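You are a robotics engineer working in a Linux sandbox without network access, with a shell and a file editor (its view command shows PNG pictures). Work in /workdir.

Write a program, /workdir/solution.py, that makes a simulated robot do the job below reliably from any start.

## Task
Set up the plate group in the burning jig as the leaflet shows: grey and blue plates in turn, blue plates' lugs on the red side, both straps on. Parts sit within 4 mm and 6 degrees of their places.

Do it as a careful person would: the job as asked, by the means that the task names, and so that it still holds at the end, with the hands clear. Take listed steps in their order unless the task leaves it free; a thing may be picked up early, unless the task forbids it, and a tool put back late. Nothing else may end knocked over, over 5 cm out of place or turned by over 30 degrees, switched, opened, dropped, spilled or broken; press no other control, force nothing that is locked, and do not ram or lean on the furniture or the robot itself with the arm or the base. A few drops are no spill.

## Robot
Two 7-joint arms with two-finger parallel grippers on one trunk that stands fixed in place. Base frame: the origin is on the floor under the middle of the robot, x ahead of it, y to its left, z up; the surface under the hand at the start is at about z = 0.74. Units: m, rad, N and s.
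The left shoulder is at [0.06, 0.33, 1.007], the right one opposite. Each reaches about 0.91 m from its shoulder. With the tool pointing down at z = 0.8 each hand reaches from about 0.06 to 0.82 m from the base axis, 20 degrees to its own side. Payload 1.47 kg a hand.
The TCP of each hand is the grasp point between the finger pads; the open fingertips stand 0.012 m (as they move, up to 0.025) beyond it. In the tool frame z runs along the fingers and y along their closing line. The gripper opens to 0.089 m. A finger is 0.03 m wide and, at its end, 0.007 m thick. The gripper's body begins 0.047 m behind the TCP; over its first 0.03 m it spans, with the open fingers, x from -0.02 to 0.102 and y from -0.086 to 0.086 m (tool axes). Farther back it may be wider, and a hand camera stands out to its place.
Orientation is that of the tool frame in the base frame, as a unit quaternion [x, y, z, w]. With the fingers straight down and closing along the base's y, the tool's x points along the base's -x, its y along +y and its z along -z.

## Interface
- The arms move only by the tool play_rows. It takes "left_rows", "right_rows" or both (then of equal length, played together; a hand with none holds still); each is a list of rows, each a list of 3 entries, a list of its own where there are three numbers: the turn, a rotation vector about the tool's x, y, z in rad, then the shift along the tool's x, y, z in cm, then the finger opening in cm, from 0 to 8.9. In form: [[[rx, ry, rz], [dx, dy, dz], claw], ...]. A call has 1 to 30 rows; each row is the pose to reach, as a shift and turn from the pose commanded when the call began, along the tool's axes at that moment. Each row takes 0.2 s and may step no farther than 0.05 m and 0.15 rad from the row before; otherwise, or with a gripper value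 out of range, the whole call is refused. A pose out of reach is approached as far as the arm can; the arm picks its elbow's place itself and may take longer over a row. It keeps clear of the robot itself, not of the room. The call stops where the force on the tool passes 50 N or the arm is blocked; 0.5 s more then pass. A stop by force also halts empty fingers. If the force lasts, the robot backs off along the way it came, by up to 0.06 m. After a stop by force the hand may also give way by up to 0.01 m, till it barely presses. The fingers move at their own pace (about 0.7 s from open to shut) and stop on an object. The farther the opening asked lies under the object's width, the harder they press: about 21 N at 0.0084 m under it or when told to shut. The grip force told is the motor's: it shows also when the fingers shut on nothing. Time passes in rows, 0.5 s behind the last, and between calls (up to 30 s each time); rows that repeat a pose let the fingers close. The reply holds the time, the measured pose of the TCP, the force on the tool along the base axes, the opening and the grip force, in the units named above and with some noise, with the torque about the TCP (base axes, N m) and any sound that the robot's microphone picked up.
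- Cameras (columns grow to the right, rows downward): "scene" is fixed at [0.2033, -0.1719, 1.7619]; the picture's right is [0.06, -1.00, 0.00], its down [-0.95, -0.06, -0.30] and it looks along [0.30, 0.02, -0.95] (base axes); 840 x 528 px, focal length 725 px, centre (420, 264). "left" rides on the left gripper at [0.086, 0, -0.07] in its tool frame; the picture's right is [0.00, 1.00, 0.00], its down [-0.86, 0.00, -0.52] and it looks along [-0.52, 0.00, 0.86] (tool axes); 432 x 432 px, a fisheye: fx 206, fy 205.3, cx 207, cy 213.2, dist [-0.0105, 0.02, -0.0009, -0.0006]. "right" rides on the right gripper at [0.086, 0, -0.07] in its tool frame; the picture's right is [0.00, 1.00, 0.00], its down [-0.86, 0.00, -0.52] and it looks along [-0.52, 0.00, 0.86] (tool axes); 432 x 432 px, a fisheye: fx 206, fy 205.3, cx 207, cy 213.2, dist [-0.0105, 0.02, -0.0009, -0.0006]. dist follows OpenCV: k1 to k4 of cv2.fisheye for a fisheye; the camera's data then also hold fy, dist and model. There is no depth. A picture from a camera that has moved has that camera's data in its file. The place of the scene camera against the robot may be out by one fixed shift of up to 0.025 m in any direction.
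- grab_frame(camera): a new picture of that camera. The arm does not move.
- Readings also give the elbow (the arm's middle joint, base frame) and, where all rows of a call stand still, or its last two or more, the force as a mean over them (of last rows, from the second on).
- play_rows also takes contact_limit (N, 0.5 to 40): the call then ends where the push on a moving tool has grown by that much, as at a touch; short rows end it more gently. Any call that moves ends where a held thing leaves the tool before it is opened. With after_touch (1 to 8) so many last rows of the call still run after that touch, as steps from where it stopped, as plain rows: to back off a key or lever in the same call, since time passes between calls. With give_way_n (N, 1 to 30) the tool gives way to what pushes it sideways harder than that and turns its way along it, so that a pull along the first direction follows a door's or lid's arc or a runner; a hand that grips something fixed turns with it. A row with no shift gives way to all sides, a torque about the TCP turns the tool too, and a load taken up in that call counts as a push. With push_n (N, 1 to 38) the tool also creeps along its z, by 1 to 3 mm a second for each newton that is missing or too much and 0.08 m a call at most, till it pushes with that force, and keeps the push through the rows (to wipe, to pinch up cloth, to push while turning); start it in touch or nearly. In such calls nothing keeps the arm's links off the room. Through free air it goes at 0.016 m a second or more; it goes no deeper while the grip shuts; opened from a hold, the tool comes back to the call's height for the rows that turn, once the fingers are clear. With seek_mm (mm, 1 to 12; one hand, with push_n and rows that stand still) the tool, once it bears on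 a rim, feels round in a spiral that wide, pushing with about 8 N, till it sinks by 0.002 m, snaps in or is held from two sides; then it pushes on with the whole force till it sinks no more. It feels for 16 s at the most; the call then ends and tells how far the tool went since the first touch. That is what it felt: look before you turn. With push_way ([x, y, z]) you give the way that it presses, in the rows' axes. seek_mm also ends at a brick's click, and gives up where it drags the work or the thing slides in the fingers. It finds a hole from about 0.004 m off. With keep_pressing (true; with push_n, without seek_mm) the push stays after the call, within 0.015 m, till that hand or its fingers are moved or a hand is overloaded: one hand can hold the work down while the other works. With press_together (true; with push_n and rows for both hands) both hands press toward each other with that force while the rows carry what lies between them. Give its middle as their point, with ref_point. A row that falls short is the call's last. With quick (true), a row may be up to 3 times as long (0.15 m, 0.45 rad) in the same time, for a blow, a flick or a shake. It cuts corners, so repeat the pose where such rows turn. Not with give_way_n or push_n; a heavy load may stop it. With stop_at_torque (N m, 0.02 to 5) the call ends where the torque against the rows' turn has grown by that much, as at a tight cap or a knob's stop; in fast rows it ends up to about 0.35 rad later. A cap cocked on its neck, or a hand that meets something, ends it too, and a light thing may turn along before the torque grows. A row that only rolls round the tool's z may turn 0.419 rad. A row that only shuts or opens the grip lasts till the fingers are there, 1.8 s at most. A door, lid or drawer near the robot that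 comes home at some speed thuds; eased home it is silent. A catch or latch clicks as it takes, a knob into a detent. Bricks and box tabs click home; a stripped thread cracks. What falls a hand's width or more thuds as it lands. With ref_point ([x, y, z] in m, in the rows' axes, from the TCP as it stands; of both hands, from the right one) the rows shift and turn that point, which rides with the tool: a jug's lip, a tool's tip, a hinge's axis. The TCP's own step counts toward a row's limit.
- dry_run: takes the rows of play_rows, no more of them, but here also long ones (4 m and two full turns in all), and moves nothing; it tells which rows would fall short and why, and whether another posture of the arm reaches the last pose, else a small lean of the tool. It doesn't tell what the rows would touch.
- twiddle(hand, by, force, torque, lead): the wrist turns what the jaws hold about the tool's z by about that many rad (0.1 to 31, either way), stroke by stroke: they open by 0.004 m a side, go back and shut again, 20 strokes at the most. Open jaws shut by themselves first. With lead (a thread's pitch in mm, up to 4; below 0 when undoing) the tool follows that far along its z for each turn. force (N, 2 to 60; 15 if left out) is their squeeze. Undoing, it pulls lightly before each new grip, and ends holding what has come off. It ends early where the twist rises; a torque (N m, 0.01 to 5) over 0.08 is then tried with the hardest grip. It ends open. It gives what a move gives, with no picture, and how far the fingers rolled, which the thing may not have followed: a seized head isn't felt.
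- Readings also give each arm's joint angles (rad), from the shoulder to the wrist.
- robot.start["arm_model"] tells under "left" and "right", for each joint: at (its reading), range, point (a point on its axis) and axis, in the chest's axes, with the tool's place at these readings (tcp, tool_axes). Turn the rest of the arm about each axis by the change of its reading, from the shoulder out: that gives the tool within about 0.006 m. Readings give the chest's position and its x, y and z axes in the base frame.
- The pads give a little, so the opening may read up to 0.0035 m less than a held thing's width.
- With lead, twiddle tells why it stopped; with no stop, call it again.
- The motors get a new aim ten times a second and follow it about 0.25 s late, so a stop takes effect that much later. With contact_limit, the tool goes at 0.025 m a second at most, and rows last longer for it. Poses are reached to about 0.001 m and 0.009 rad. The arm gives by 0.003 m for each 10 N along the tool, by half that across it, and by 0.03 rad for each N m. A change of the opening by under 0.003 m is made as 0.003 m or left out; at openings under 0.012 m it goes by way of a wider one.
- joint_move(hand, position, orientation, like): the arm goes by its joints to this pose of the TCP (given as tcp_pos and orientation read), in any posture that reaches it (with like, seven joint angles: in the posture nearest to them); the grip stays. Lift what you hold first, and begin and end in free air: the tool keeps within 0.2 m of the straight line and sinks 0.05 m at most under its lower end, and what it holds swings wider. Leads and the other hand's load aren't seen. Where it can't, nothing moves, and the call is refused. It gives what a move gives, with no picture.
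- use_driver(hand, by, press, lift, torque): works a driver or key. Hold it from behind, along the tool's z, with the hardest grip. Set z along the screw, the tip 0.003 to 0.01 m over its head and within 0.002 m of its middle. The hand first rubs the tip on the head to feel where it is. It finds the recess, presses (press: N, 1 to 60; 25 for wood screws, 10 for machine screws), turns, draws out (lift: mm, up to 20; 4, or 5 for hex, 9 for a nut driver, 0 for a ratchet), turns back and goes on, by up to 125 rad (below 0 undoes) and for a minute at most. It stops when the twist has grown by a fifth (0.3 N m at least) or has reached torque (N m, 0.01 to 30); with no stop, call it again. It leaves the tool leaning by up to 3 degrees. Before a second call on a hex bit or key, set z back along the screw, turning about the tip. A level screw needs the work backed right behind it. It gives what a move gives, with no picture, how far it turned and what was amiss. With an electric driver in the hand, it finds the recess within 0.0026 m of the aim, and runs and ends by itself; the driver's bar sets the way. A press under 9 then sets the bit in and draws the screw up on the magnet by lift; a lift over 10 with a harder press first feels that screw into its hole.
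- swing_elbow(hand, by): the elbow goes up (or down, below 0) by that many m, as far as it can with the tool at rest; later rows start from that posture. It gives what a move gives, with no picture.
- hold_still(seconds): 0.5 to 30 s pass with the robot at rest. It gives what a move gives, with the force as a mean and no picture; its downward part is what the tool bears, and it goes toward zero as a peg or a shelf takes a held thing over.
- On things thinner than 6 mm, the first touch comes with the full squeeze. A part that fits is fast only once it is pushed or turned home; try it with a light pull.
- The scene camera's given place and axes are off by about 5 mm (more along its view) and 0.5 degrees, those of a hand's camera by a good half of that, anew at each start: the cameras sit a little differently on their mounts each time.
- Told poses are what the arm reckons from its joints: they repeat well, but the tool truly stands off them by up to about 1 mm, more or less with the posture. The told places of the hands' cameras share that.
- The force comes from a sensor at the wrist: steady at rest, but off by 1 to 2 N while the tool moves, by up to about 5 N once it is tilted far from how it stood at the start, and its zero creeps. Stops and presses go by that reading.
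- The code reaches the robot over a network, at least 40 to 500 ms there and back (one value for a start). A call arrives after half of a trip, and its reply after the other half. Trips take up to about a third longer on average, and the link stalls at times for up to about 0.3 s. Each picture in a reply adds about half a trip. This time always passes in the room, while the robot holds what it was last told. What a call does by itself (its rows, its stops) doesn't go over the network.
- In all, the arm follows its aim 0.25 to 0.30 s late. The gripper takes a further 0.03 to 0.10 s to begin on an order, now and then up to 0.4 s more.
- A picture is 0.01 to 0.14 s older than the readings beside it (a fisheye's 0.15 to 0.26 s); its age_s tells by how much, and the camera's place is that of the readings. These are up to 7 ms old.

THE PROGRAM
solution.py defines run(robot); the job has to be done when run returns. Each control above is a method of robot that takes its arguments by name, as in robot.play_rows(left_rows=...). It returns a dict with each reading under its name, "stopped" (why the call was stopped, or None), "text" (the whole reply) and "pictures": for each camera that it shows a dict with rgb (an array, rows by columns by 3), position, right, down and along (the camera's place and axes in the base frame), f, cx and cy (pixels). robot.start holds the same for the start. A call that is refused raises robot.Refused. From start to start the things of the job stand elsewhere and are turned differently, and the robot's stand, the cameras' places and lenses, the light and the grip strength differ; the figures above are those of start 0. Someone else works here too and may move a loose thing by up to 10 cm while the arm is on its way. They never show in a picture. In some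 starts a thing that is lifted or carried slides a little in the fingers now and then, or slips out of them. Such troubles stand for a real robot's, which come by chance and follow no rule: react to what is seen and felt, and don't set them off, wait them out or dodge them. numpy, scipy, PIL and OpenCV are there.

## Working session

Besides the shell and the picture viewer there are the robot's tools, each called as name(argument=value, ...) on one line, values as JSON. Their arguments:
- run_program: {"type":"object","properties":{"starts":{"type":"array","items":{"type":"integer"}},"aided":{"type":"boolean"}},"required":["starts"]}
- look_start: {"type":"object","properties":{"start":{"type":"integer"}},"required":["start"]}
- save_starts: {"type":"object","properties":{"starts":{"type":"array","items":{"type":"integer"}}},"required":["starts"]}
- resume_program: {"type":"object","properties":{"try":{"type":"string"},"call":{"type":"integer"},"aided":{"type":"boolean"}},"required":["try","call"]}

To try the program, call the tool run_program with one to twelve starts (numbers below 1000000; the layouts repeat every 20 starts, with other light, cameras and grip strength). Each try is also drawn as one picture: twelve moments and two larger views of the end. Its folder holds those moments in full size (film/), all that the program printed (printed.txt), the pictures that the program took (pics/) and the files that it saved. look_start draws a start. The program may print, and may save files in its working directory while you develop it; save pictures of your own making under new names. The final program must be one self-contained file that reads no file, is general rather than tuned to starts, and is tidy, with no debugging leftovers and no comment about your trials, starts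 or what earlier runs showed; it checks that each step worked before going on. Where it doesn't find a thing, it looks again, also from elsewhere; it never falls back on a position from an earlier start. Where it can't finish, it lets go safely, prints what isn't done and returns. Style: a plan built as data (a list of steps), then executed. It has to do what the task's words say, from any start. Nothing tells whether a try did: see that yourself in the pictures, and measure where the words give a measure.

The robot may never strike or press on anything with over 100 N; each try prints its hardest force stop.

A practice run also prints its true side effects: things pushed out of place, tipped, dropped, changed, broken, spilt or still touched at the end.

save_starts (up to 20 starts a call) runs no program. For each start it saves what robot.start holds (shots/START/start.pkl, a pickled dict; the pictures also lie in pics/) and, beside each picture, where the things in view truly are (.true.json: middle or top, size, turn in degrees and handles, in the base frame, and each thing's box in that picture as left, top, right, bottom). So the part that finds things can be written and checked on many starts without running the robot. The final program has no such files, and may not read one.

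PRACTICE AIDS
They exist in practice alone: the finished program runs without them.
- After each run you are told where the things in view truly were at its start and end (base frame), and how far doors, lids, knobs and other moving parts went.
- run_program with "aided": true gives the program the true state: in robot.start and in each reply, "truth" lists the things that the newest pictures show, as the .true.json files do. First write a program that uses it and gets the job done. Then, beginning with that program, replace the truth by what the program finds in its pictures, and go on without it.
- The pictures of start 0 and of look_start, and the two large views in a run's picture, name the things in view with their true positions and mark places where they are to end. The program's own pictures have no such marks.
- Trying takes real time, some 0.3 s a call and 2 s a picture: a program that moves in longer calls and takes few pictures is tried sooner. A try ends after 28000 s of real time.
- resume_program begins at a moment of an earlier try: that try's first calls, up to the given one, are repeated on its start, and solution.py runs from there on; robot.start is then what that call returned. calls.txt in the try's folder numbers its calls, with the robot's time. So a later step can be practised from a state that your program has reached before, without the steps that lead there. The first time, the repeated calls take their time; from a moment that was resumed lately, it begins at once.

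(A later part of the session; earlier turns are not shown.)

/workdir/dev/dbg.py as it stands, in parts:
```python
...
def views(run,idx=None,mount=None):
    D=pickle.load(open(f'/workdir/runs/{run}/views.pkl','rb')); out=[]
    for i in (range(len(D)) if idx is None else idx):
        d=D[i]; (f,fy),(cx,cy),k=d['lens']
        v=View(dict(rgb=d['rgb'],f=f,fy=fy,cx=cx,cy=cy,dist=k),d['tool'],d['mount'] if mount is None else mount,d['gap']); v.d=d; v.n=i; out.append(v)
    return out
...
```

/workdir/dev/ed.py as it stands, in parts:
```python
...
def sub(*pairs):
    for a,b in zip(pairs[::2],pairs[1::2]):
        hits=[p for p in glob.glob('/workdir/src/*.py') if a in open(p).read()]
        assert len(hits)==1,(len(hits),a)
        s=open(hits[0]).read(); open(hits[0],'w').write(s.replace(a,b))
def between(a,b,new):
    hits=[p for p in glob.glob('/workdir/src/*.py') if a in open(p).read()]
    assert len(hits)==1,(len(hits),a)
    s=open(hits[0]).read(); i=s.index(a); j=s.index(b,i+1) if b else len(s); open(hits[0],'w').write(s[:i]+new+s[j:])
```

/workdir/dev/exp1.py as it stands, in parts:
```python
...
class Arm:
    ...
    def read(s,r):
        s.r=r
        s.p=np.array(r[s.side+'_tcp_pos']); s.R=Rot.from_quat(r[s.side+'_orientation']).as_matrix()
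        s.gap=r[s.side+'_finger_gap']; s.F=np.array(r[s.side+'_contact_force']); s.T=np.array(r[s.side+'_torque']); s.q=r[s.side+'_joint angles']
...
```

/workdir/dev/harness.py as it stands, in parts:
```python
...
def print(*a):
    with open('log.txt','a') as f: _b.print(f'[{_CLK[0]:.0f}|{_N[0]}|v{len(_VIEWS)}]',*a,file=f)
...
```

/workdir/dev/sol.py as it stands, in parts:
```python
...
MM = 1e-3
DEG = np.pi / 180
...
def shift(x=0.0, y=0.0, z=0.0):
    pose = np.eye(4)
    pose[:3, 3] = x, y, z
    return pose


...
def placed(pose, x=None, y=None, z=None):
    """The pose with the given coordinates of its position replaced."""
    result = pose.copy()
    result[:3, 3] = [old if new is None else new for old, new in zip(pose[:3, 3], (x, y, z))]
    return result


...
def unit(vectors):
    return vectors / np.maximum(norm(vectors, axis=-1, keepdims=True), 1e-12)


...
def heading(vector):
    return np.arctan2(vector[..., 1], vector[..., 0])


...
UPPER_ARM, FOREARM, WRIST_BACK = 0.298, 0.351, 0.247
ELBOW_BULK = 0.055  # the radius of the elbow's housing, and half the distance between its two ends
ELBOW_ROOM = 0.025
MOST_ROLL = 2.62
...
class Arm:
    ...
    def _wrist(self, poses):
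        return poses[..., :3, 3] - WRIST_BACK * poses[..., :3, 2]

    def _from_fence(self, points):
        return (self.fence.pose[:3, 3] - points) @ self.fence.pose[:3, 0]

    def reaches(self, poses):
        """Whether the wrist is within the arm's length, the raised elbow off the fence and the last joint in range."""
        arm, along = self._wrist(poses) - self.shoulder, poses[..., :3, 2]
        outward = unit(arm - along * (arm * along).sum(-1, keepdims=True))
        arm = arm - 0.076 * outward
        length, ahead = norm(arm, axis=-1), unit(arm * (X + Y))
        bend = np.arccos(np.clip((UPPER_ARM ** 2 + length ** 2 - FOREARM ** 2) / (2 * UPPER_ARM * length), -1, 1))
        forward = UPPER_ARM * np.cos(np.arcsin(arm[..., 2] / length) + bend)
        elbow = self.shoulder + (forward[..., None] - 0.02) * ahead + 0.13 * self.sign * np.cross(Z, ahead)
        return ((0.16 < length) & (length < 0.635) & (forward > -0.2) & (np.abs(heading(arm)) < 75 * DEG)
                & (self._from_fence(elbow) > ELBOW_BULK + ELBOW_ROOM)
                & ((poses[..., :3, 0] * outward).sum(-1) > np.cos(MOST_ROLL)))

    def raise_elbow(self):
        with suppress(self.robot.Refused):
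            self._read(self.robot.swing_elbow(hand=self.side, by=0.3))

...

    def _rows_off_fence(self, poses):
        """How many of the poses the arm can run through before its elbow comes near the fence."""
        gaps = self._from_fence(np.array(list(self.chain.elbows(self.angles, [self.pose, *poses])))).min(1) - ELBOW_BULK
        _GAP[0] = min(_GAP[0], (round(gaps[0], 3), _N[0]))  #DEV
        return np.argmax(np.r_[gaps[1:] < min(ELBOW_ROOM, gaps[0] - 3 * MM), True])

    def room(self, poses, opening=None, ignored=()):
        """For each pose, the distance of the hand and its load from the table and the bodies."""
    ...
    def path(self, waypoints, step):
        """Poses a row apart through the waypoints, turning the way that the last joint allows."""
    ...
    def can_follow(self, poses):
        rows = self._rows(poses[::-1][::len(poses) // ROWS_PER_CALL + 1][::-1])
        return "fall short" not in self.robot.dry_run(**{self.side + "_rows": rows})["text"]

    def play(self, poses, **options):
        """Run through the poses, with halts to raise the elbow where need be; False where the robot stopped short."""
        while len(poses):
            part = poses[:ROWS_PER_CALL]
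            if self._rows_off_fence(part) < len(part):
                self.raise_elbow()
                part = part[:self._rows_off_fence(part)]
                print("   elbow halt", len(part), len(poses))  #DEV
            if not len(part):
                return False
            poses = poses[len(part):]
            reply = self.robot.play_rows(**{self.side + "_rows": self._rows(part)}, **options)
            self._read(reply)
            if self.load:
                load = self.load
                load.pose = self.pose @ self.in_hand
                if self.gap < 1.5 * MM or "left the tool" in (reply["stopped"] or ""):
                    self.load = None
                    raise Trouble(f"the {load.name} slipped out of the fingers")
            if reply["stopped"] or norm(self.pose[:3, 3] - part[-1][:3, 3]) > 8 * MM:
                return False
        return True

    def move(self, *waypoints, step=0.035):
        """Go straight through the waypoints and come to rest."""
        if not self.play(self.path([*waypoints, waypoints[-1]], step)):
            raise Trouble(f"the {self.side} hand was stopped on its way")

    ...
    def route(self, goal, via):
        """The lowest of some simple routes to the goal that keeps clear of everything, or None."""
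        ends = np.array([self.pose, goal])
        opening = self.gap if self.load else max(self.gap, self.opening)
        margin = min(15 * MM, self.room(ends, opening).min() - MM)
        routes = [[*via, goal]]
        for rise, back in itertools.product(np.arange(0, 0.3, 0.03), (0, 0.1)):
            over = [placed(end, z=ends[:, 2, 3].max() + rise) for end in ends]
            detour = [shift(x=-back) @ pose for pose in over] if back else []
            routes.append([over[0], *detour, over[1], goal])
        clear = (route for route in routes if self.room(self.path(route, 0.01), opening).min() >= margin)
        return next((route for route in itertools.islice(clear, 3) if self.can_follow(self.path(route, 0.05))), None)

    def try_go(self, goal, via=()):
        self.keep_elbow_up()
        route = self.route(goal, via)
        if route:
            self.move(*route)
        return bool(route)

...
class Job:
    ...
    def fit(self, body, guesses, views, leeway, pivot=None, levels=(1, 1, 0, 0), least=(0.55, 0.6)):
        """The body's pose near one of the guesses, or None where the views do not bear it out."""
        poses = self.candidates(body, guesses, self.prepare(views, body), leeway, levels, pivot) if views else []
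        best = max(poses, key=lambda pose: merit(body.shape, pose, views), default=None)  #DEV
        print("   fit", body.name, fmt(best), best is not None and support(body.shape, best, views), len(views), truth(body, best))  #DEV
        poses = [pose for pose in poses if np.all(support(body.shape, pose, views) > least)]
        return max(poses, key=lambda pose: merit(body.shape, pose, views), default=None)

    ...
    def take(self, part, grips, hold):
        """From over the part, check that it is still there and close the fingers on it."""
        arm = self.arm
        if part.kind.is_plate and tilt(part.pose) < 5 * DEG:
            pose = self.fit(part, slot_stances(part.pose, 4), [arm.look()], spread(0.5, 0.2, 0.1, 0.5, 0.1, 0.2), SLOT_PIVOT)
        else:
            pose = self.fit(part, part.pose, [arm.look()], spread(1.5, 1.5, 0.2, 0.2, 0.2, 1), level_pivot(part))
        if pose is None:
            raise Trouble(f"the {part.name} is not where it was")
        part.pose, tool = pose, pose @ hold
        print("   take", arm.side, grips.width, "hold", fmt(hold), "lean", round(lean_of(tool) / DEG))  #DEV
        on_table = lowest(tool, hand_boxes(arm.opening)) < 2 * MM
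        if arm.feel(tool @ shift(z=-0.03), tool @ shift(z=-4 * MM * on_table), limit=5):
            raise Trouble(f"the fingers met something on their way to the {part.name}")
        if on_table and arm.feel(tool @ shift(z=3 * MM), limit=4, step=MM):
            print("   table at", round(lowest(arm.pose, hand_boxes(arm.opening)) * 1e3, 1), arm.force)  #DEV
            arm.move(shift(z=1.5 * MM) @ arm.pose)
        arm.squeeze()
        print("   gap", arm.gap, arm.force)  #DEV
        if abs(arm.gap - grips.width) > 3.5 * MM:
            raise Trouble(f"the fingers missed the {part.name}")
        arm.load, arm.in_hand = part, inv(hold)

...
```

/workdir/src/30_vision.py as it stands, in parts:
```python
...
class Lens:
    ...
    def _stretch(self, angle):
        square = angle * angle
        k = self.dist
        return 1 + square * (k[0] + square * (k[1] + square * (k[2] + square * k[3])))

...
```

```bash
cd /workdir && cat dev/build.py && cat dev/harness.py 2>/dev/null | head -150; ls dev; cat dev/exp3.py; cat dev/ed.py
```

```text
import glob,sys
src=''.join(open(f).read() for f in sorted(glob.glob('/workdir/src/*.py')))
open('/workdir/dev/sol.py','w').write(src+'''
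def fmt(T): return None if T is None else np.r_[T[:3,3]*1e3,Rotation.from_matrix(T[:3,:3]).as_euler('ZYX',degrees=True)[::-1]].round(1).tolist()
def truth(*a): return ''
_GAP=[(9,0)]; _N=[0]
''')
if len(sys.argv)>1:
    if sys.argv[1]!='final':
        src+='\n\nOPTIONS=dict(%s)\n'%','.join(a for a in sys.argv[2:])+open('/workdir/dev/harness.py').read()
        if sys.argv[1]!='dev': src+=open(sys.argv[1]).read()
    else: src=''.join(l for l in src.splitlines(True) if '#DEV' not in l)
    open('/workdir/solution.py','w').write(src)
import pickle as _pk, builtins as _b, traceback as _tb, time as _time
_LOG=[]; _CLK=[0]; _TRUTH=[None]
def print(*a):
    with open('log.txt','a') as f: _b.print(f'[{_CLK[0]:.0f}|{_N[0]}|v{len(_VIEWS)}]',*a,file=f)
np.set_printoptions(suppress=True,precision=2,linewidth=200)
def fmt(T): return None if T is None else np.r_[T[:3,3]*1e3,Rotation.from_matrix(T[:3,:3]).as_euler('ZYX',degrees=True)[::-1]].round(1).tolist()
_GAP=[(9,0)]; _N=[0]; _EL=[(0,0)]; _VIEWS=[]
class _Spy:
    def __init__(s,r):
        s._r=r; s.start=dict(r.start); s.Refused=r.Refused; s.start['pictures']=dict(s.start.get('pictures') or {})
        for c in ('left','right'):
            if c not in s.start['pictures']: s.start['pictures'][c]=r.grab_frame(camera=c)['pictures'][c]
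    def __getattr__(s,name):
        f=getattr(s._r,name)
        def g(**k):
            r=f(**k); _N[0]+=1
            _CLK[0]=r.get('clock',_CLK[0])
            if 'right_elbow' in r: _EL[0]=max(_EL[0],(round((r['right_elbow'][0]-.06)*-.63+(r['right_elbow'][1]+.33)*-.77,3),_N[0]))
            if r.get('truth'): _TRUTH[0]=r['truth']
            if 'heard' in r.get('text',''): print('   HEARD',[l for l in r['text'].split('\n') if 'heard' in l])
            if r.get('stopped') and 'as much as was asked' not in r['stopped']: print('   STOP',r['stopped'][:120])
            return r
        return g
def truth(part,T):
    if not _TRUTH[0] or T is None or not isinstance(part,Part): return ''
    key={'grey':'pasted','blue':'envel','red ':'red-t','blac':'black-'}[part.name[:4]]
    c=apply(T,hull(part.shape.boxes)[0].mean(0)); C=[t for t in _TRUTH[0] if t['name'].startswith(key)]
    if not C: return ''
    t=min(C,key=lambda t:norm(t['centre']-c))
    return f"TRUE {((t['centre']-c)*1e3).round(1)} y{t['yaw']:.0f} t{t['tilt']}"
_look=Arm.look
def _look2(s):
    v=_look(s); v.n=len(_VIEWS)
    _VIEWS.append(dict(rgb=v.rgb.astype(np.uint8),lens=(v.lens.focal,tuple(np.add(v.lens.centre,.5)),v.lens.dist),tool=v.tool,mount=v.mount,gap=s.gap,side=s.side,truth=_TRUTH[0],t=_CLK[0],call=_N[0],
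        bodies=[(b.name,None if b.pose is None else b.pose.copy()) for b in s.bodies],load=s.load and s.bodies.index(s.load)))
    return v
Arm.look=_look2
_play=Arm.play; _RNG=[None]; _DROP={}
def _play2(s,poses,**o):
    if s.load and OPTIONS.get('drop') and s.side=='right':
        fn=[f.name for f in _tb.extract_stack()]
        if _RNG[0] is None: _RNG[0]=np.random.default_rng(int(abs(s.mount[0,3])*1e7)+OPTIONS.get('seed',0))
        R=_RNG[0]
        if s.load not in _DROP: _DROP[s.load]=R.choice(3,p=OPTIONS.get('p',(.55,.35,.1))) if R.random()<OPTIONS['drop'] else -1
        if 'set_in' in fn:
            _DROP[s.load]-=1
            if _DROP[s.load]==-1:
                k=int(R.integers(len(poses))); rows=s._rows(poses[:k+4]); load=s.load
                if len(rows)>30: _play(s,poses[:k-10]); poses=poses[k-10:]; k=10; rows=s._rows(poses[:k+4])
                for r in rows[k:]: r[2]=100*s.gap+.6
                s._read(s.robot.play_rows(right_rows=rows)); load.pose=s.pose@s.in_hand; s.load=None
                print('DROP',load.name,fmt(load.pose))
                raise Trouble('induced drop')
    return _play(s,poses,**o)
Arm.play=_play2
if 'steps' in OPTIONS: PLAN[:]=[PLAN[i] for i in OPTIONS['steps']]
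_run=globals().get('run')
def run(robot):
    t=_time.time()
    try: globals().get('experiment',_run)(_Spy(robot))
    except Exception: print('CRASH',_tb.format_exc())
    print('elbow',_EL,_GAP,'real',round(_time.time()-t),'cpu',round(_time.process_time()))
    _pk.dump(_VIEWS,open('views.pkl','wb'))
if 'attempts' in OPTIONS: ATTEMPTS=OPTIONS['attempts']
build.py
cam.py
dbg.py
ed.py
ev.py
exp1.py
exp2.py
exp3.py
harness.py
lib0.py
lib1.py
sol.py
vis0.py
def experiment(robot):
    job=Job(robot)
    for st in PLAN[:6]: st.action(job,*st.arguments)
    for kind in (GREY,BLUE):
        part=min((p for p in job.parts if p.kind is kind),key=lambda p:norm(p.middle-job.jig.middle)); part.goal=plate_goal(int(kind is BLUE))
        job.take(part,*job.approach(part)); job.lift_clear(); job.set_down(); job.seek(part)
        job.drag(part); job.seek(part); job.settle(part)
import glob
def sub(*pairs):
    for a,b in zip(pairs[::2],pairs[1::2]):
        hits=[p for p in glob.glob('/workdir/src/*.py') if a in open(p).read()]
        assert len(hits)==1,(len(hits),a)
        s=open(hits[0]).read(); open(hits[0],'w').write(s.replace(a,b))
def between(a,b,new):
    hits=[p for p in glob.glob('/workdir/src/*.py') if a in open(p).read()]
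    assert len(hits)==1,(len(hits),a)
    s=open(hits[0]).read(); i=s.index(a); j=s.index(b,i+1) if b else len(s); open(hits[0],'w').write(s[:i]+new+s[j:])
```

```bash
cd /workdir && ls runs/021 runs/021/* | head -50; f=$(ls -d runs/021/*35*); grep -v "fit .*plate" $f/log.txt | tail -30; tail -12 $f/calls.txt | cut -c1-250
```

```text
ls: cannot access 'runs/021': No such file or directory
ls: cannot access 'runs/021/*': No such file or directory
ls: cannot access 'runs/021/*35*': No such file or directory
grep: /log.txt: No such file or directory
tail: cannot open '/calls.txt' for reading: No such file or directory
```

```bash
cd /workdir && ls; ls runs | tail -30; cat dev/dbg.py; cat /tmp/py
```

```text
dev
pics
runs
shots
solution.py
src
start0
009_start3
009_start7
010_start0
010_start10
010_start3
010_start7
011_start7
012_start14
013_start0
014_start15
014_start18
015_start0
015_start10
015_start3
015_start7
016_start20
016_start21
016_start22
016_start23
016_start24
016_start25
016_start26
016_start27
017_start20
018_start20
019_start20
020_start20
021_start20
021_start22
021_start35
import sys,pickle,glob,json,time; sys.path.insert(0,'/workdir/dev')
from sol import *
from cam import sheet,load
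np.set_printoptions(suppress=True,precision=2,linewidth=200)
MOUNT0=shift(0.0863,0,-0.0702); MOUNT0[:3,:3]=Rotation.from_euler('ZXY',[90,-31.12,0],degrees=True).as_matrix()
def mkview(p,mount=MOUNT0,tcp=None,gap=None):
    T=camera_pose(p)@inv(MOUNT0); T[:3,3]=p['tcp'] if tcp is None else tcp
    return View(p,T,mount,p['gap'] if gap is None else gap)
def overlay(v,items,k=2,mask=False,crop=None):
    im=v.rgb.copy()
    if mask: im[~v.usable.reshape(v.lens.size)]+=(0,50,0)
    im=cv2.resize(np.clip(im,0,255).astype(np.uint8),None,fx=k,fy=k,interpolation=cv2.INTER_CUBIC)
    for n,(sh,T) in enumerate(items):
        P=np.vstack([sh.edges+sh.edge_ways*d*MM for d in (-1.5,0,1.5)])
        s=v.shows(sh,T,P)
        for u in (v.lens.pixels(apply(inv(v.camera)@T,P[s]))+.5)*k-.5:
            x,y=int(round(u[0])),int(round(u[1]))
            if 0<=x<im.shape[1] and 0<=y<im.shape[0]: im[y,x]=[(0,255,0),(255,0,255),(0,255,255)][n%3]
    if crop is not None:
        c=(v.lens.pixels(apply(inv(v.camera),crop[0]))*k).astype(int); h=crop[1]//2
        c=np.clip(c,h,im.shape[0]-h); im=im[c[1]-h:c[1]+h,c[0]-h:c[0]+h]
    return im
def fmt(T): return np.r_[T[:3,3]*1e3,Rotation.from_matrix(T[:3,:3]).as_euler('ZYX',degrees=True)[::-1]].round(1)
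def views(run,idx=None,mount=None):
    D=pickle.load(open(f'/workdir/runs/{run}/views.pkl','rb')); out=[]
    for i in (range(len(D)) if idx is None else idx):
        d=D[i]; (f,fy),(cx,cy),k=d['lens']
        v=View(dict(rgb=d['rgb'],f=f,fy=fy,cx=cx,cy=cy,dist=k),d['tool'],d['mount'] if mount is None else mount,d['gap']); v.d=d; v.n=i; out.append(v)
    return out
def edge_report(shape,fits,minn=15):
    acc={}
    for P,V in fits:
        for v in V:
            seen,n,off,c=sight_edges(shape,P,v,2.0); pts=shape.edges[seen]; L=inv(v.camera)@P
            uv=v.lens.pixels(apply(L,pts)); J=np.stack([((v.lens.pixels(apply(L,pts+MM*a))-uv)*n).sum(1) for a in np.eye(3)],1)
            for p,w,j,o,cc in zip(pts,shape.edge_ways[seen],J,off,c):
                key=tuple('*' if w[i] else round(float(p[i])*1e3,1) for i in range(3)); acc.setdefault(key,[]).append((*j,o,cc))
    for key,a in acc.items():
        a=np.array(a); ok=a[:,4]>9
        if len(a)<minn: continue
        J,o=a[ok,:3],a[ok,3]; d=np.zeros(3)
        for _ in range(5):
            w=1/(1+((o-J@d)/.4)**2); d=np.linalg.solve((J.T*w)@J+np.eye(3)*(0.02*len(o)+.1),(J.T*w)@o)
        print(key,len(a),'ok%.2f'%ok.mean(),'c%d'%np.median(a[:,4]),d.round(1),'mad%.2f'%np.median(np.abs(o-J@d)) if ok.any() else '')
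KINDS={k.name:k for k in (GREY,BLUE,RED,BLACK)}
_SH={'fence':FENCE,'edge of the table':OFF_TABLE,'jig':JIG,'leaflet':LEAFLET,'blue plate rack':Shape(rack_parts(4),14*MM),'grey plate rack':Shape(rack_parts(5),14*MM)}
def job_at(v):
    J=Job.__new__(Job)
    J.bodies=[Part(n,KINDS[n].shape,P,KINDS[n]) if n in KINDS else Body(n,_SH[n],P) for n,P in v.d['bodies']]
    N={b.name:b for b in J.bodies}; J.jig,J.leaflet=N.get('jig'),N.get('leaflet')
    J.load=None if v.d['load'] is None else J.bodies[v.d['load']]
    if J.jig and 'edge of the table' not in N: J.bodies.append(Body('edge',OFF_TABLE,J.jig.pose))
    return J
def true_of(v,part,T=None):
    key={'grey':'pasted','blue':'envel','red ':'red-t','blac':'black-'}[part.name[:4]]
    c=apply(part.pose if T is None else T,hull(part.shape.boxes)[0].mean(0)); C=[t for t in v.d['truth'] if t['name'].startswith(key)]
    t=min(C,key=lambda t:norm(t['centre']-c)); return ((t['centre']-c)*1e3).round(1),t
#!/bin/bash
cd /workdir; PYTHONPATH=/workdir/dev:$PYTHONPATH exec python "$@"
```

```bash
cd /workdir && f=runs/021_start35; grep -v "fit .*plate" $f/log.txt | tail -30; tail -12 $f/calls.txt | cut -c1-250; ls $f $f/film
```

```text
[211|127|v31]    in hand [0.1, 0.2, -1.0, -0.4, -0.1, 0.1]
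[220|130|v31]    short -0.3 [-2.1 -0.6  2.2] jig moved [0.14 0.04]
[230|136|v33]    take right 0.022 hold [35.0, 0.0, 139.7, 180.0, 0.0, 90.0] lean 2
[234|138|v33]    gap 0.022 [-0.2 -0.4  0. ]
[239|141|v33]    elbow halt 8 19
[242|143|v33]    elbow halt 0 11
[242|143|v33] CRASH Traceback (most recent call last):
  File "solution.py", line 1579, in run
    try: globals().get('experiment',_run)(_Spy(robot))
         ~~~~~~~~~~~~~~~~~~~~~~~~~~~~~~~~^^^^^^^^^^^^^
  File "solution.py", line 1589, in experiment
    job.take(part,*job.approach(part)); job.lift_clear(); job.set_down(); job.seek(part)
                                                          ~~~~~~~~~~~~^^
  File "solution.py", line 1371, in set_down
    self.touch_down(lambda poses: np.arccos(np.abs(poses[:, 2, 1]).clip(0, 1)) if self.arm.load.kind.is_plate else tilt(poses))
    ~~~~~~~~~~~~~~~^^^^^^^^^^^^^^^^^^^^^^^^^^^^^^^^^^^^^^^^^^^^^^^^^^^^^^^^^^^^^^^^^^^^^^^^^^^^^^^^^^^^^^^^^^^^^^^^^^^^^^^^^^^^
  File "solution.py", line 1365, in touch_down
    if not any(arm.try_go(shift(z=0.04) @ tool) for tool in tools[usable][np.argsort(costs[usable])[:8]]):
           ~~~^^^^^^^^^^^^^^^^^^^^^^^^^^^^^^^^^^^^^^^^^^^^^^^^^^^^^^^^^^^^^^^^^^^^^^^^^^^^^^^^^^^^^^^^^^^
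  File "solution.py", line 1365, in <genexpr>
    if not any(arm.try_go(shift(z=0.04) @ tool) for tool in tools[usable][np.argsort(costs[usable])[:8]]):
               ~~~~~~~~~~^^^^^^^^^^^^^^^^^^^^^^
  File "solution.py", line 811, in try_go
    self.move(*route)
    ~~~~~~~~~^^^^^^^^
  File "solution.py", line 779, in move
    raise Trouble(f"the {self.side} hand was stopped on its way")
<run_path>.Trouble: the right hand was stopped on its way

[242|143|v33] elbow [(0.138, 142)] [(np.float64(0.023), 142)] real 302 cpu 42
132 222.5 s play_rows
133 222.7 s grab_frame
134 224.0 s dry_run
135 229.5 s play_rows
136 229.7 s grab_frame
137 233.2 s play_rows
138 234.5 s play_rows
139 237.6 s play_rows
140 237.9 s dry_run
141 238.9 s swing_elbow
142 241.2 s play_rows
143 242.2 s swing_elbow
runs/021_start35:
calls.txt
film
film.png
log.txt
pics
printed.txt
solution.py
views.pkl

runs/021_start35/film:
00_0s.png
01_19s.png
02_31s.png
03_48s.png
04_80s.png
05_95s.png
06_117s.png
07_132s.png
08_157s.png
09_185s.png
10_206s.png
11_242s.png
```

```bash
cd /workdir && cat > /tmp/e1.py <<'EOF'
from ed import *
between('    def reaches(self, poses):','    def raise_elbow','''    def _stretch(self, poses):
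        """The way from the shoulder to the forearm's end, and its direction across the fingers."""
        arm, along = self._wrist(poses) - self.shoulder, poses[..., :3, 2]
        outward = unit(arm - along * (arm * along).sum(-1, keepdims=True))
        return arm - 0.076 * outward, outward

    def _raised_elbow(self, poses):
        """How far the raised elbow would stand ahead of the shoulder, and how far from the fence."""
        arm = self._stretch(poses)[0]
        length, ahead = norm(arm, axis=-1), unit(arm * (X + Y))
        bend = np.arccos(np.clip((UPPER_ARM ** 2 + length ** 2 - FOREARM ** 2) / (2 * UPPER_ARM * length), -1, 1))
        forward = UPPER_ARM * np.cos(np.arcsin(arm[..., 2] / length) + bend)
        elbow = self.shoulder + (forward[..., None] - 0.02) * ahead + 0.13 * self.sign * np.cross(Z, ahead)
        return forward, self._from_fence(elbow) - ELBOW_BULK

    def reaches(self, poses):
        """Whether the wrist is within the arm's length, the elbow off the fence and the last joint in range."""
        (arm, outward), (forward, gap) = self._stretch(poses), self._raised_elbow(poses)
        length = norm(arm, axis=-1)
        return ((0.16 < length) & (length < 0.635) & (np.abs(heading(arm)) < 75 * DEG) & (forward > -0.2)
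                & (gap > ELBOW_ROOM) & ((poses[..., :3, 0] * outward).sum(-1) > np.cos(MOST_ROLL)))

''')
sub('''    def _rows_off_fence(self, poses):
        """How many of the poses the arm can run through before its elbow comes near the fence."""''','''    def _rows_off_fence(self, poses, room):
        """How many of the poses the arm can run through before its elbow has less than that room."""''',
'gaps[1:] < min(ELBOW_ROOM, gaps[0] - 3 * MM)','gaps[1:] < min(room, gaps[0] - 2 * MM)',
'''self._rows_off_fence(part) < len(part):''','''self._rows_off_fence(part, ELBOW_ROOM) < len(part):''',
'part = part[:self._rows_off_fence(part)]','part = part[:self._rows_off_fence(part, 0.6 * ELBOW_ROOM)]')
between('        routes = [[*via, goal]]','    def try_go','''        elbow_room = min(ELBOW_ROOM, self._raised_elbow(ends)[1].min()) - 3 * MM
        routes = [[*via, goal]]
        for rise in np.arange(0, 0.3, 0.03):
            first, last = (placed(end, z=ends[:, 2, 3].max() + rise) for end in ends)
            detours = ([], [shift(x=-0.1) @ first, shift(x=-0.1) @ last],
                       [placed(first, *last[:3, 3])], [placed(last, *first[:3, 3])])
            routes += [[first, *detour, last, goal] for detour in detours]

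        def is_clear(route):
            poses = self.path(route, 0.01)
            return self._raised_elbow(poses)[1].min() >= elbow_room and self.room(poses, opening).min() >= margin

        clear = itertools.islice(filter(is_clear, routes), 4)
        return next((route for route in clear if self.can_follow(self.path(route, 0.05))), None)

''')
sub('arm.move(shift(z=1.5 * MM) @ arm.pose)','arm.move(shift(z=1.2 * MM) @ arm.pose)')
sub('''        print("   fit", body.name,''','''        if "find_plates" not in str(__import__("traceback").extract_stack()) or not isinstance(body, Part): print("   fit", body.name,''')
EOF
/tmp/py /tmp/e1.py; grep -v "fit .*plate" runs/021_start22/log.txt | grep -A3 -B3 "table at" | cut -c1-200
```

```text
[154|91|v24]    seek grey plate [418.5, -203.8, 744.7, -91.2, -0.1, -2.0] [0.9 1. ] TRUE [ 0.1 -0.1 -1.2] y-2 t90
[168|100|v27]    examine grey plate [418.9, -204.4, 741.8, -89.3, 0.3, -1.8] [0.85 1.  ] 3 TRUE [-0.   0.4 -0.6] y-2 t90
[173|103|v28]    take right 0.022 hold [35.0, -21.9, 129.8, 0.0, 90.0, 90.0] lean 1
[179|105|v28]    table at 0.1 [-0.4  0.7  1.1]
[182|107|v28]    gap 0.022 [0.4 0.7 0.3]
[183|109|v28]    eased 0.022 [-0.2  0.6  0.5]
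[189|110|v28]    swung 0.022 [0.4 1.6 0.3] TRUE [ -0.2 -14.9  -5. ] y-3 t23
--
[309|176|v42]    seek blue plate [420.4, -110.6, 739.6, 88.4, -0.6, 0.4] [0.9 1. ] TRUE [ 0.2 -1.5  0.5] y1 t90
[324|185|v45]    examine blue plate [420.5, -110.7, 741.5, 89.6, -0.1, 0.3] [0.83 1.  ] 3 TRUE [ 0.1 -1.3  0.1] y1 t90
[333|188|v46]    take right 0.022 hold [35.0, 21.9, 129.8, 0.0, 90.0, -90.0] lean 0
[338|190|v46]    table at 0.5 [0.4 0.6 0.4]
[341|192|v46]    gap 0.0 [0.3 0.9 0.1]
[341|192|v46] Trying again: the fingers missed the blue plate.
[355|203|v49]    seek blue plate [364.5, -40.2, 739.2, 88.2, -0.5, -3.5] [0.88 1.  ] TRUE [ 0.6 -1.   0.7] y-3 t90
[369|212|v52]    examine blue plate [365.2, -40.8, 742.0, 90.0, -0.4, -3.8] [0.84 1.  ] 3 TRUE [ 0.3 -0.4  0. ] y-3 t90
[375|215|v53]    take right 0.022 hold [35.0, 21.9, 129.8, 0.0, 90.0, -90.0] lean 0
[380|217|v53]    table at 0.5 [0.3 1.  0.8]
[382|219|v53]    gap 0.022 [0.2 0.6 1.1]
[383|221|v53]    eased 0.022 [0.4 0.9 0.3]
[389|222|v53]    swung 0.022 [-0.9 -1.   7.3] TRUE [ 1.7 11.8 -2. ] y-4 t13
```

```bash
cd /workdir && cat runs/021_start22/printed.txt | head; grep -h "HEARD" runs/021_start22/log.txt; cat > /tmp/v1.py <<'EOF'
from dbg import *
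V=views('021_start22',[45,46,47])
ims=[np.clip(v.rgb,0,255).astype(np.uint8) for v in V]
cv2.imwrite('/tmp/v1.png',cv2.cvtColor(np.hstack(ims),cv2.COLOR_RGB2BGR))
for v in V: print(v.d['t'],[(t['name'],(t['centre']*1e3).round(),t['yaw']) for t in v.d['truth'] if t['name'].startswith('envel') and t['tilt']>45] if not isinstance(v.d['truth'][0]['centre'],list) else [(t['name'],np.round(np.array(t['centre'])*1e3),t['yaw']) for t in v.d['truth'] if t['name'].startswith('envel') and t['tilt']>45])
EOF
/tmp/py dev/build.py; /tmp/py /tmp/v1.py
```

```text
solution.py:1420: UserWarning: Gimbal lock detected. Setting third angle to zero since it is not possible to uniquely determine all angles.
  self.take(part, *choice)
332.8 [('enveloped positive plate', array([ 421., -180.,  742.]), 1.0)]
346.2 [('enveloped positive plate', array([ 361., -109.,  742.]), -3.0)]
350.5 [('enveloped positive plate', array([ 361., -109.,  742.]), -3.0)]
```

```bash
cd /workdir && cat > /tmp/e1.py <<'EOF'
from ed import *
sub('arm.move(shift(z=1.2 * MM) @ arm.pose)','arm.move(shift(z=1.5 * MM) @ arm.pose)')
EOF
/tmp/py /tmp/e1.py; python dev/build.py dev; python -c "import ast;ast.parse(open('solution.py').read())"
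```

```text
(no output)
```

run_program(starts=[35,40,43,45,38,30,31,32], aided=true)

```text
start 35: the program ran to its end; ended at 1160 s after 640 calls; force stops 0; side effects: none; picture: runs/022_start35/film.png
truly, at the start (base frame, m): pasted negative plate middle [0.503, 0.165, 0.816], turned 0.0 degrees; pasted negative plate middle [0.503, 0.133, 0.816], turned 0.0 degrees; pasted negative plate middle [0.503, 0.093, 0.816], turned 0.0 degrees; pasted negative plate middle [0.503, 0.057, 0.816], turned 0.0 degrees; pasted negative plate middle [0.503, 0.025, 0.816], turned 0.0 degrees; black-tipped post strap middle [0.655, 0.251, 0.759], turned -53.0 degrees; enveloped positive plate middle [0.503, -0.248, 0.816], turned 0.0 degrees; enveloped positive plate middle [0.503, -0.28, 0.816], turned 0.0 degrees; enveloped positive plate middle [0.503, -0.32, 0.816], turned 0.0 degrees; enveloped positive plate middle [0.503, -0.356, 0.816], turned 0.0 degrees; red-tipped post strap middle [0.538, -0.513, 0.759], turned -172.0 degrees
truly, at the end (base frame, m): pasted negative plate middle [0.503, 0.165, 0.816], turned 0.0 degrees; pasted negative plate middle [0.529, -0.128, 0.818], turned 0.0 degrees; pasted negative plate middle [0.529, -0.11, 0.818], turned 0.0 degrees; pasted negative plate middle [0.529, -0.092, 0.818], turned 0.0 degrees; pasted negative plate middle [0.529, -0.074, 0.818], turned 0.0 degrees; black-tipped post strap middle [0.655, 0.251, 0.759], turned -53.0 degrees; enveloped positive plate middle [0.528, -0.083, 0.818], turned 180.0 degrees; enveloped positive plate middle [0.527, -0.101, 0.818], turned 180.0 degrees; enveloped positive plate middle [0.527, -0.119, 0.818], turned 180.0 degrees; enveloped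 positive plate middle [0.317, -0.07, 0.742], turned -178.0 degrees; red-tipped post strap middle [0.538, -0.513, 0.759], turned -172.0 degrees; burnt insert middle [0.5, 0.55, 0.76], turned -90.0 degrees; insert middle [0.494, 0.705, 0.78], turned -90.0 degrees; insert middle [0.556, 0.705, 0.78], turned 90.0 degrees
solution.py:1436: UserWarning: Gimbal lock detected. Setting third angle to zero since it is not possible to uniquely determine all angles.
  self.take(part, *choice)

start 40: the program ran to its end; ended at 1233 s after 702 calls; force stops 0; side effects: none; picture: runs/022_start40/film.png
truly, at the start (base frame, m): pasted negative plate middle [0.503, 0.115, 0.816], turned 0.0 degrees; pasted negative plate middle [0.503, 0.083, 0.816], turned 0.0 degrees; pasted negative plate middle [0.503, 0.043, 0.816], turned 0.0 degrees; pasted negative plate middle [0.503, 0.007, 0.816], turned 0.0 degrees; pasted negative plate middle [0.503, -0.025, 0.816], turned 0.0 degrees; black-tipped post strap middle [0.715, 0.068, 0.759], turned -30.0 degrees; enveloped positive plate middle [0.503, -0.298, 0.816], turned 0.0 degrees; enveloped positive plate middle [0.503, -0.33, 0.816], turned 0.0 degrees; enveloped positive plate middle [0.503, -0.37, 0.816], turned 0.0 degrees; enveloped positive plate middle [0.503, -0.406, 0.816], turned 0.0 degrees; red-tipped post strap middle [0.666, -0.55, 0.759], turned 125.0 degrees
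truly, at the end (base frame, m): pasted negative plate middle [0.503, 0.115, 0.816], turned 0.0 degrees; pasted negative plate middle [0.529, -0.179, 0.818], turned 0.0 degrees; pasted negative plate middle [0.529, -0.16, 0.818], turned 0.0 degrees; pasted negative plate middle [0.529, -0.142, 0.818], turned 0.0 degrees; pasted negative plate middle [0.529, -0.124, 0.818], turned 0.0 degrees; black-tipped post strap middle [0.715, 0.068, 0.759], turned -30.0 degrees; enveloped positive plate middle [0.528, -0.133, 0.818], turned 180.0 degrees; enveloped positive plate middle [0.528, -0.151, 0.818], turned 180.0 degrees; enveloped positive plate middle [0.529, -0.169, 0.818], turned -180.0 degrees; enveloped positive plate middle [0.317, -0.115, 0.742], turned -179.0 degrees; red-tipped post strap middle [0.666, -0.55, 0.759], turned 125.0 degrees; burnt insert middle [0.5, 0.5, 0.76], turned -90.0 degrees; insert middle [0.494, 0.655, 0.78], turned -90.0 degrees; insert middle [0.556, 0.655, 0.78], turned 90.0 degrees; insert middle [0.494, 0.73, 0.78], turned -90.0 degrees
solution.py:1436: UserWarning: Gimbal lock detected. Setting third angle to zero since it is not possible to uniquely determine all angles.
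  self.take(part, *choice)

start 43: the program ran to its end; ended at 1335 s after 819 calls; force stops 0; side effects: none; picture: runs/022_start43/film.png
truly, at the start (base frame, m): pasted negative plate middle [0.503, 0.115, 0.816], turned 0.0 degrees; pasted negative plate middle [0.503, 0.083, 0.816], turned 0.0 degrees; pasted negative plate middle [0.503, 0.043, 0.816], turned 0.0 degrees; pasted negative plate middle [0.503, 0.007, 0.816], turned 0.0 degrees; pasted negative plate middle [0.503, -0.025, 0.816], turned 0.0 degrees; black-tipped post strap middle [0.542, 0.227, 0.759], turned 109.0 degrees; enveloped positive plate middle [0.503, -0.298, 0.816], turned 0.0 degrees; enveloped positive plate middle [0.503, -0.33, 0.816], turned 0.0 degrees; enveloped positive plate middle [0.503, -0.37, 0.816], turned 0.0 degrees; enveloped positive plate middle [0.503, -0.406, 0.816], turned 0.0 degrees; red-tipped post strap middle [0.652, -0.428, 0.759], turned -157.0 degrees
truly, at the end (base frame, m): pasted negative plate middle [0.503, 0.115, 0.816], turned 0.0 degrees; pasted negative plate middle [0.529, -0.178, 0.818], turned 0.0 degrees; pasted negative plate middle [0.529, -0.16, 0.818], turned 0.0 degrees; pasted negative plate middle [0.529, -0.142, 0.818], turned 0.0 degrees; pasted negative plate middle [0.529, -0.124, 0.818], turned 0.0 degrees; black-tipped post strap middle [0.542, 0.227, 0.759], turned 109.0 degrees; enveloped positive plate middle [0.528, -0.133, 0.818], turned 180.0 degrees; enveloped positive plate middle [0.527, -0.151, 0.818], turned 180.0 degrees; enveloped positive plate middle [0.528, -0.169, 0.818], turned 180.0 degrees; enveloped positive plate middle [0.316, -0.14, 0.742], turned -178.0 degrees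; red-tipped post strap middle [0.652, -0.428, 0.759], turned -157.0 degrees; burnt insert middle [0.5, 0.5, 0.76], turned -90.0 degrees; insert middle [0.494, 0.655, 0.78], turned -90.0 degrees; insert middle [0.556, 0.655, 0.78], turned 90.0 degrees; insert middle [0.494, 0.73, 0.78], turned -90.0 degrees
solution.py:1436: UserWarning: Gimbal lock detected. Setting third angle to zero since it is not possible to uniquely determine all angles.
  self.take(part, *choice)

start 45: the program ran to its end; ended at 1102 s after 627 calls; force stops 0; side effects: none; picture: runs/022_start45/film.png
truly, at the start (base frame, m): pasted negative plate middle [0.553, 0.115, 0.816], turned 0.0 degrees; pasted negative plate middle [0.553, 0.083, 0.816], turned 0.0 degrees; pasted negative plate middle [0.553, 0.043, 0.816], turned 0.0 degrees; pasted negative plate middle [0.553, 0.007, 0.816], turned 0.0 degrees; pasted negative plate middle [0.553, -0.025, 0.816], turned 0.0 degrees; black-tipped post strap middle [0.633, 0.196, 0.759], turned -51.0 degrees; enveloped positive plate middle [0.553, -0.298, 0.816], turned 0.0 degrees; enveloped positive plate middle [0.553, -0.33, 0.816], turned 0.0 degrees; enveloped positive plate middle [0.553, -0.37, 0.816], turned 0.0 degrees; enveloped positive plate middle [0.553, -0.406, 0.816], turned 0.0 degrees; red-tipped post strap middle [0.685, -0.422, 0.759], turned -165.0 degrees
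truly, at the end (base frame, m): pasted negative plate middle [0.579, -0.196, 0.818], turned 0.0 degrees; pasted negative plate middle [0.579, -0.178, 0.818], turned 0.0 degrees; pasted negative plate middle [0.579, -0.16, 0.818], turned 0.0 degrees; pasted negative plate middle [0.578, -0.142, 0.818], turned 0.0 degrees; pasted negative plate middle [0.579, -0.124, 0.818], turned 0.0 degrees; black-tipped post strap middle [0.613, -0.16, 0.897], turned 90.0 degrees; enveloped positive plate middle [0.577, -0.133, 0.818], turned 180.0 degrees; enveloped positive plate middle [0.578, -0.151, 0.818], turned 180.0 degrees; enveloped positive plate middle [0.577, -0.169, 0.818], turned 180.0 degrees; enveloped positive plate middle [0.577, -0.187, 0.818], turned 180.0 degrees; red-tipped post strap middle [0.544, -0.16, 0.897], turned 90.0 degrees; burnt insert middle [0.55, 0.5, 0.76], turned -90.0 degrees; insert middle [0.544, 0.655, 0.78], turned -90.0 degrees; insert middle [0.544, 0.73, 0.78], turned -90.0 degrees; insert middle [0.606, 0.655, 0.78], turned 90.0 degrees
solution.py:1436: UserWarning: Gimbal lock detected. Setting third angle to zero since it is not possible to uniquely determine all angles.
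  self.take(part, *choice)

start 38: the program ran to its end; ended at 1154 s after 612 calls; force stops 0; side effects: none; picture: runs/022_start38/film.png
truly, at the start (base frame, m): pasted negative plate middle [0.553, 0.115, 0.816], turned 0.0 degrees; pasted negative plate middle [0.553, 0.083, 0.816], turned 0.0 degrees; pasted negative plate middle [0.553, 0.043, 0.816], turned 0.0 degrees; pasted negative plate middle [0.553, 0.007, 0.816], turned 0.0 degrees; pasted negative plate middle [0.553, -0.025, 0.816], turned 0.0 degrees; black-tipped post strap middle [0.547, 0.262, 0.759], turned 132.0 degrees; enveloped positive plate middle [0.553, -0.298, 0.816], turned 0.0 degrees; enveloped positive plate middle [0.553, -0.33, 0.816], turned 0.0 degrees; enveloped positive plate middle [0.553, -0.37, 0.816], turned 0.0 degrees; enveloped positive plate middle [0.553, -0.406, 0.816], turned 0.0 degrees; red-tipped post strap middle [0.649, -0.557, 0.759], turned -134.0 degrees
truly, at the end (base frame, m): pasted negative plate middle [0.553, 0.115, 0.816], turned 0.0 degrees; pasted negative plate middle [0.579, -0.178, 0.818], turned 0.0 degrees; pasted negative plate middle [0.578, -0.16, 0.818], turned 0.0 degrees; pasted negative plate middle [0.579, -0.142, 0.818], turned 0.0 degrees; pasted negative plate middle [0.578, -0.124, 0.818], turned 0.0 degrees; black-tipped post strap middle [0.547, 0.262, 0.759], turned 132.0 degrees; enveloped positive plate middle [0.577, -0.133, 0.818], turned 180.0 degrees; enveloped positive plate middle [0.578, -0.151, 0.818], turned 180.0 degrees; enveloped positive plate middle [0.578, -0.169, 0.818], turned 180.0 degrees; enveloped positive plate middle [0.367, -0.139, 0.742], turned -179.0 degrees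; red-tipped post strap middle [0.649, -0.557, 0.759], turned -134.0 degrees; burnt insert middle [0.55, 0.5, 0.76], turned -90.0 degrees; insert middle [0.544, 0.655, 0.78], turned -90.0 degrees; insert middle [0.544, 0.73, 0.78], turned -90.0 degrees; insert middle [0.606, 0.655, 0.78], turned 90.0 degrees
solution.py:1436: UserWarning: Gimbal lock detected. Setting third angle to zero since it is not possible to uniquely determine all angles.
  self.take(part, *choice)

start 30: the program ran to its end; ended at 586 s after 275 calls; force stops 0; side effects: none; picture: runs/022_start30/film.png
truly, at the start (base frame, m): pasted negative plate middle [0.603, -0.035, 0.816], turned 0.0 degrees; pasted negative plate middle [0.603, -0.067, 0.816], turned 0.0 degrees; pasted negative plate middle [0.603, -0.107, 0.816], turned 0.0 degrees; pasted negative plate middle [0.603, -0.143, 0.816], turned 0.0 degrees; pasted negative plate middle [0.603, -0.175, 0.816], turned 0.0 degrees; black-tipped post strap middle [0.566, 0.072, 0.759], turned 150.0 degrees; enveloped positive plate middle [0.603, -0.448, 0.816], turned 0.0 degrees; enveloped positive plate middle [0.603, -0.48, 0.816], turned 0.0 degrees; enveloped positive plate middle [0.603, -0.52, 0.816], turned 0.0 degrees; enveloped positive plate middle [0.603, -0.556, 0.816], turned 0.0 degrees; red-tipped post strap middle [0.467, -0.602, 0.759], turned 102.0 degrees; insert middle [0.594, 0.505, 0.78], turned -90.0 degrees; burnt insert middle [0.6, 0.35, 0.76], turned -90.0 degrees; insert middle [0.594, 0.58, 0.78], turned -90.0 degrees; insert middle [0.656, 0.505, 0.78], turned 90.0 degrees; insert middle [0.656, 0.58, 0.78], turned 90.0 degrees
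truly, at the end (base frame, m): pasted negative plate middle [0.629, -0.346, 0.818], turned 0.0 degrees; pasted negative plate middle [0.629, -0.328, 0.818], turned 0.0 degrees; pasted negative plate middle [0.629, -0.31, 0.818], turned 0.0 degrees; pasted negative plate middle [0.629, -0.292, 0.818], turned 0.0 degrees; pasted negative plate middle [0.628, -0.274, 0.818], turned 0.0 degrees; black-tipped post strap middle [0.664, -0.309, 0.897], turned 90.0 degrees; enveloped positive plate middle [0.627, -0.283, 0.818], turned 180.0 degrees; enveloped positive plate middle [0.627, -0.301, 0.818], turned -180.0 degrees; enveloped positive plate middle [0.628, -0.319, 0.818], turned 180.0 degrees; enveloped positive plate middle [0.627, -0.337, 0.818], turned 180.0 degrees; red-tipped post strap middle [0.593, -0.31, 0.897], turned -90.0 degrees; insert middle [0.594, 0.505, 0.78], turned -90.0 degrees; insert middle [0.594, 0.58, 0.78], turned -90.0 degrees; insert middle [0.594, 0.655, 0.78], turned -90.0 degrees

start 31: the program ran to its end; ended at 1093 s after 592 calls; force stops 0; side effects: none; picture: runs/022_start31/film.png
truly, at the start (base frame, m): pasted negative plate middle [0.503, -0.035, 0.816], turned 0.0 degrees; pasted negative plate middle [0.503, -0.067, 0.816], turned 0.0 degrees; pasted negative plate middle [0.503, -0.107, 0.816], turned 0.0 degrees; pasted negative plate middle [0.503, -0.143, 0.816], turned 0.0 degrees; pasted negative plate middle [0.503, -0.175, 0.816], turned 0.0 degrees; black-tipped post strap middle [0.505, 0.048, 0.759], turned 173.0 degrees; enveloped positive plate middle [0.503, -0.448, 0.816], turned 0.0 degrees; enveloped positive plate middle [0.503, -0.48, 0.816], turned 0.0 degrees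; enveloped positive plate middle [0.503, -0.52, 0.816], turned 0.0 degrees; enveloped positive plate middle [0.503, -0.556, 0.816], turned 0.0 degrees; red-tipped post strap middle [0.522, -0.634, 0.759], turned 87.0 degrees
truly, at the end (base frame, m): pasted negative plate middle [0.503, -0.035, 0.816], turned 0.0 degrees; pasted negative plate middle [0.503, -0.067, 0.816], turned 0.0 degrees; pasted negative plate middle [0.529, -0.31, 0.818], turned 0.0 degrees; pasted negative plate middle [0.529, -0.292, 0.818], turned 0.0 degrees; pasted negative plate middle [0.529, -0.274, 0.818], turned 0.0 degrees; black-tipped post strap middle [0.505, 0.048, 0.759], turned 173.0 degrees; enveloped positive plate middle [0.528, -0.283, 0.818], turned 180.0 degrees; enveloped positive plate middle [0.528, -0.301, 0.818], turned -180.0 degrees; enveloped positive plate middle [0.539, -0.331, 0.849], turned -174.0 degrees; enveloped positive plate middle [0.503, -0.556, 0.816], turned 0.0 degrees; red-tipped post strap middle [0.522, -0.634, 0.759], turned 87.0 degrees; insert middle [0.494, 0.505, 0.78], turned -90.0 degrees; insert middle [0.494, 0.58, 0.78], turned -90.0 degrees; insert middle [0.494, 0.655, 0.78], turned -90.0 degrees; insert middle [0.556, 0.505, 0.78], turned 90.0 degrees; insert middle [0.556, 0.58, 0.78], turned 90.0 degrees
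solution.py:1436: UserWarning: Gimbal lock detected. Setting third angle to zero since it is not possible to uniquely determine all angles.
  self.take(part, *choice)

start 32: the program ran to its end; ended at 589 s after 264 calls; force stops 0; side effects: none; picture: runs/022_start32/film.png
truly, at the start (base frame, m): pasted negative plate middle [0.603, 0.015, 0.816], turned 0.0 degrees; pasted negative plate middle [0.603, -0.017, 0.816], turned 0.0 degrees; pasted negative plate middle [0.603, -0.057, 0.816], turned 0.0 degrees; pasted negative plate middle [0.603, -0.093, 0.816], turned 0.0 degrees; pasted negative plate middle [0.603, -0.125, 0.816], turned 0.0 degrees; black-tipped post strap middle [0.516, 0.15, 0.759], turned -115.0 degrees; enveloped positive plate middle [0.603, -0.398, 0.816], turned 0.0 degrees; enveloped positive plate middle [0.603, -0.43, 0.816], turned 0.0 degrees; enveloped positive plate middle [0.603, -0.47, 0.816], turned 0.0 degrees; enveloped positive plate middle [0.603, -0.506, 0.816], turned 0.0 degrees; red-tipped post strap middle [0.739, -0.608, 0.759], turned -105.0 degrees; insert middle [0.594, 0.555, 0.78], turned -90.0 degrees; insert middle [0.656, 0.555, 0.78], turned 90.0 degrees; insert middle [0.594, 0.63, 0.78], turned -90.0 degrees; burnt insert middle [0.6, 0.4, 0.76], turned -90.0 degrees; insert middle [0.656, 0.63, 0.78], turned 90.0 degrees
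truly, at the end (base frame, m): pasted negative plate middle [0.629, -0.296, 0.818], turned 0.0 degrees; pasted negative plate middle [0.629, -0.278, 0.818], turned 0.0 degrees; pasted negative plate middle [0.629, -0.26, 0.818], turned 0.0 degrees; pasted negative plate middle [0.629, -0.243, 0.818], turned 0.0 degrees; pasted negative plate middle [0.629, -0.224, 0.818], turned 0.0 degrees; black-tipped post strap middle [0.663, -0.26, 0.897], turned 90.0 degrees; enveloped positive plate middle [0.627, -0.233, 0.818], turned 180.0 degrees; enveloped positive plate middle [0.627, -0.251, 0.818], turned 180.0 degrees; enveloped positive plate middle [0.627, -0.269, 0.818], turned 180.0 degrees; enveloped positive plate middle [0.627, -0.287, 0.818], turned 180.0 degrees; red-tipped post strap middle [0.594, -0.259, 0.897], turned -90.0 degrees; insert middle [0.594, 0.555, 0.78], turned -90.0 degrees; insert middle [0.594, 0.63, 0.78], turned -90.0 degrees; burnt insert middle [0.6, 0.4, 0.76], turned -90.0 degrees
```

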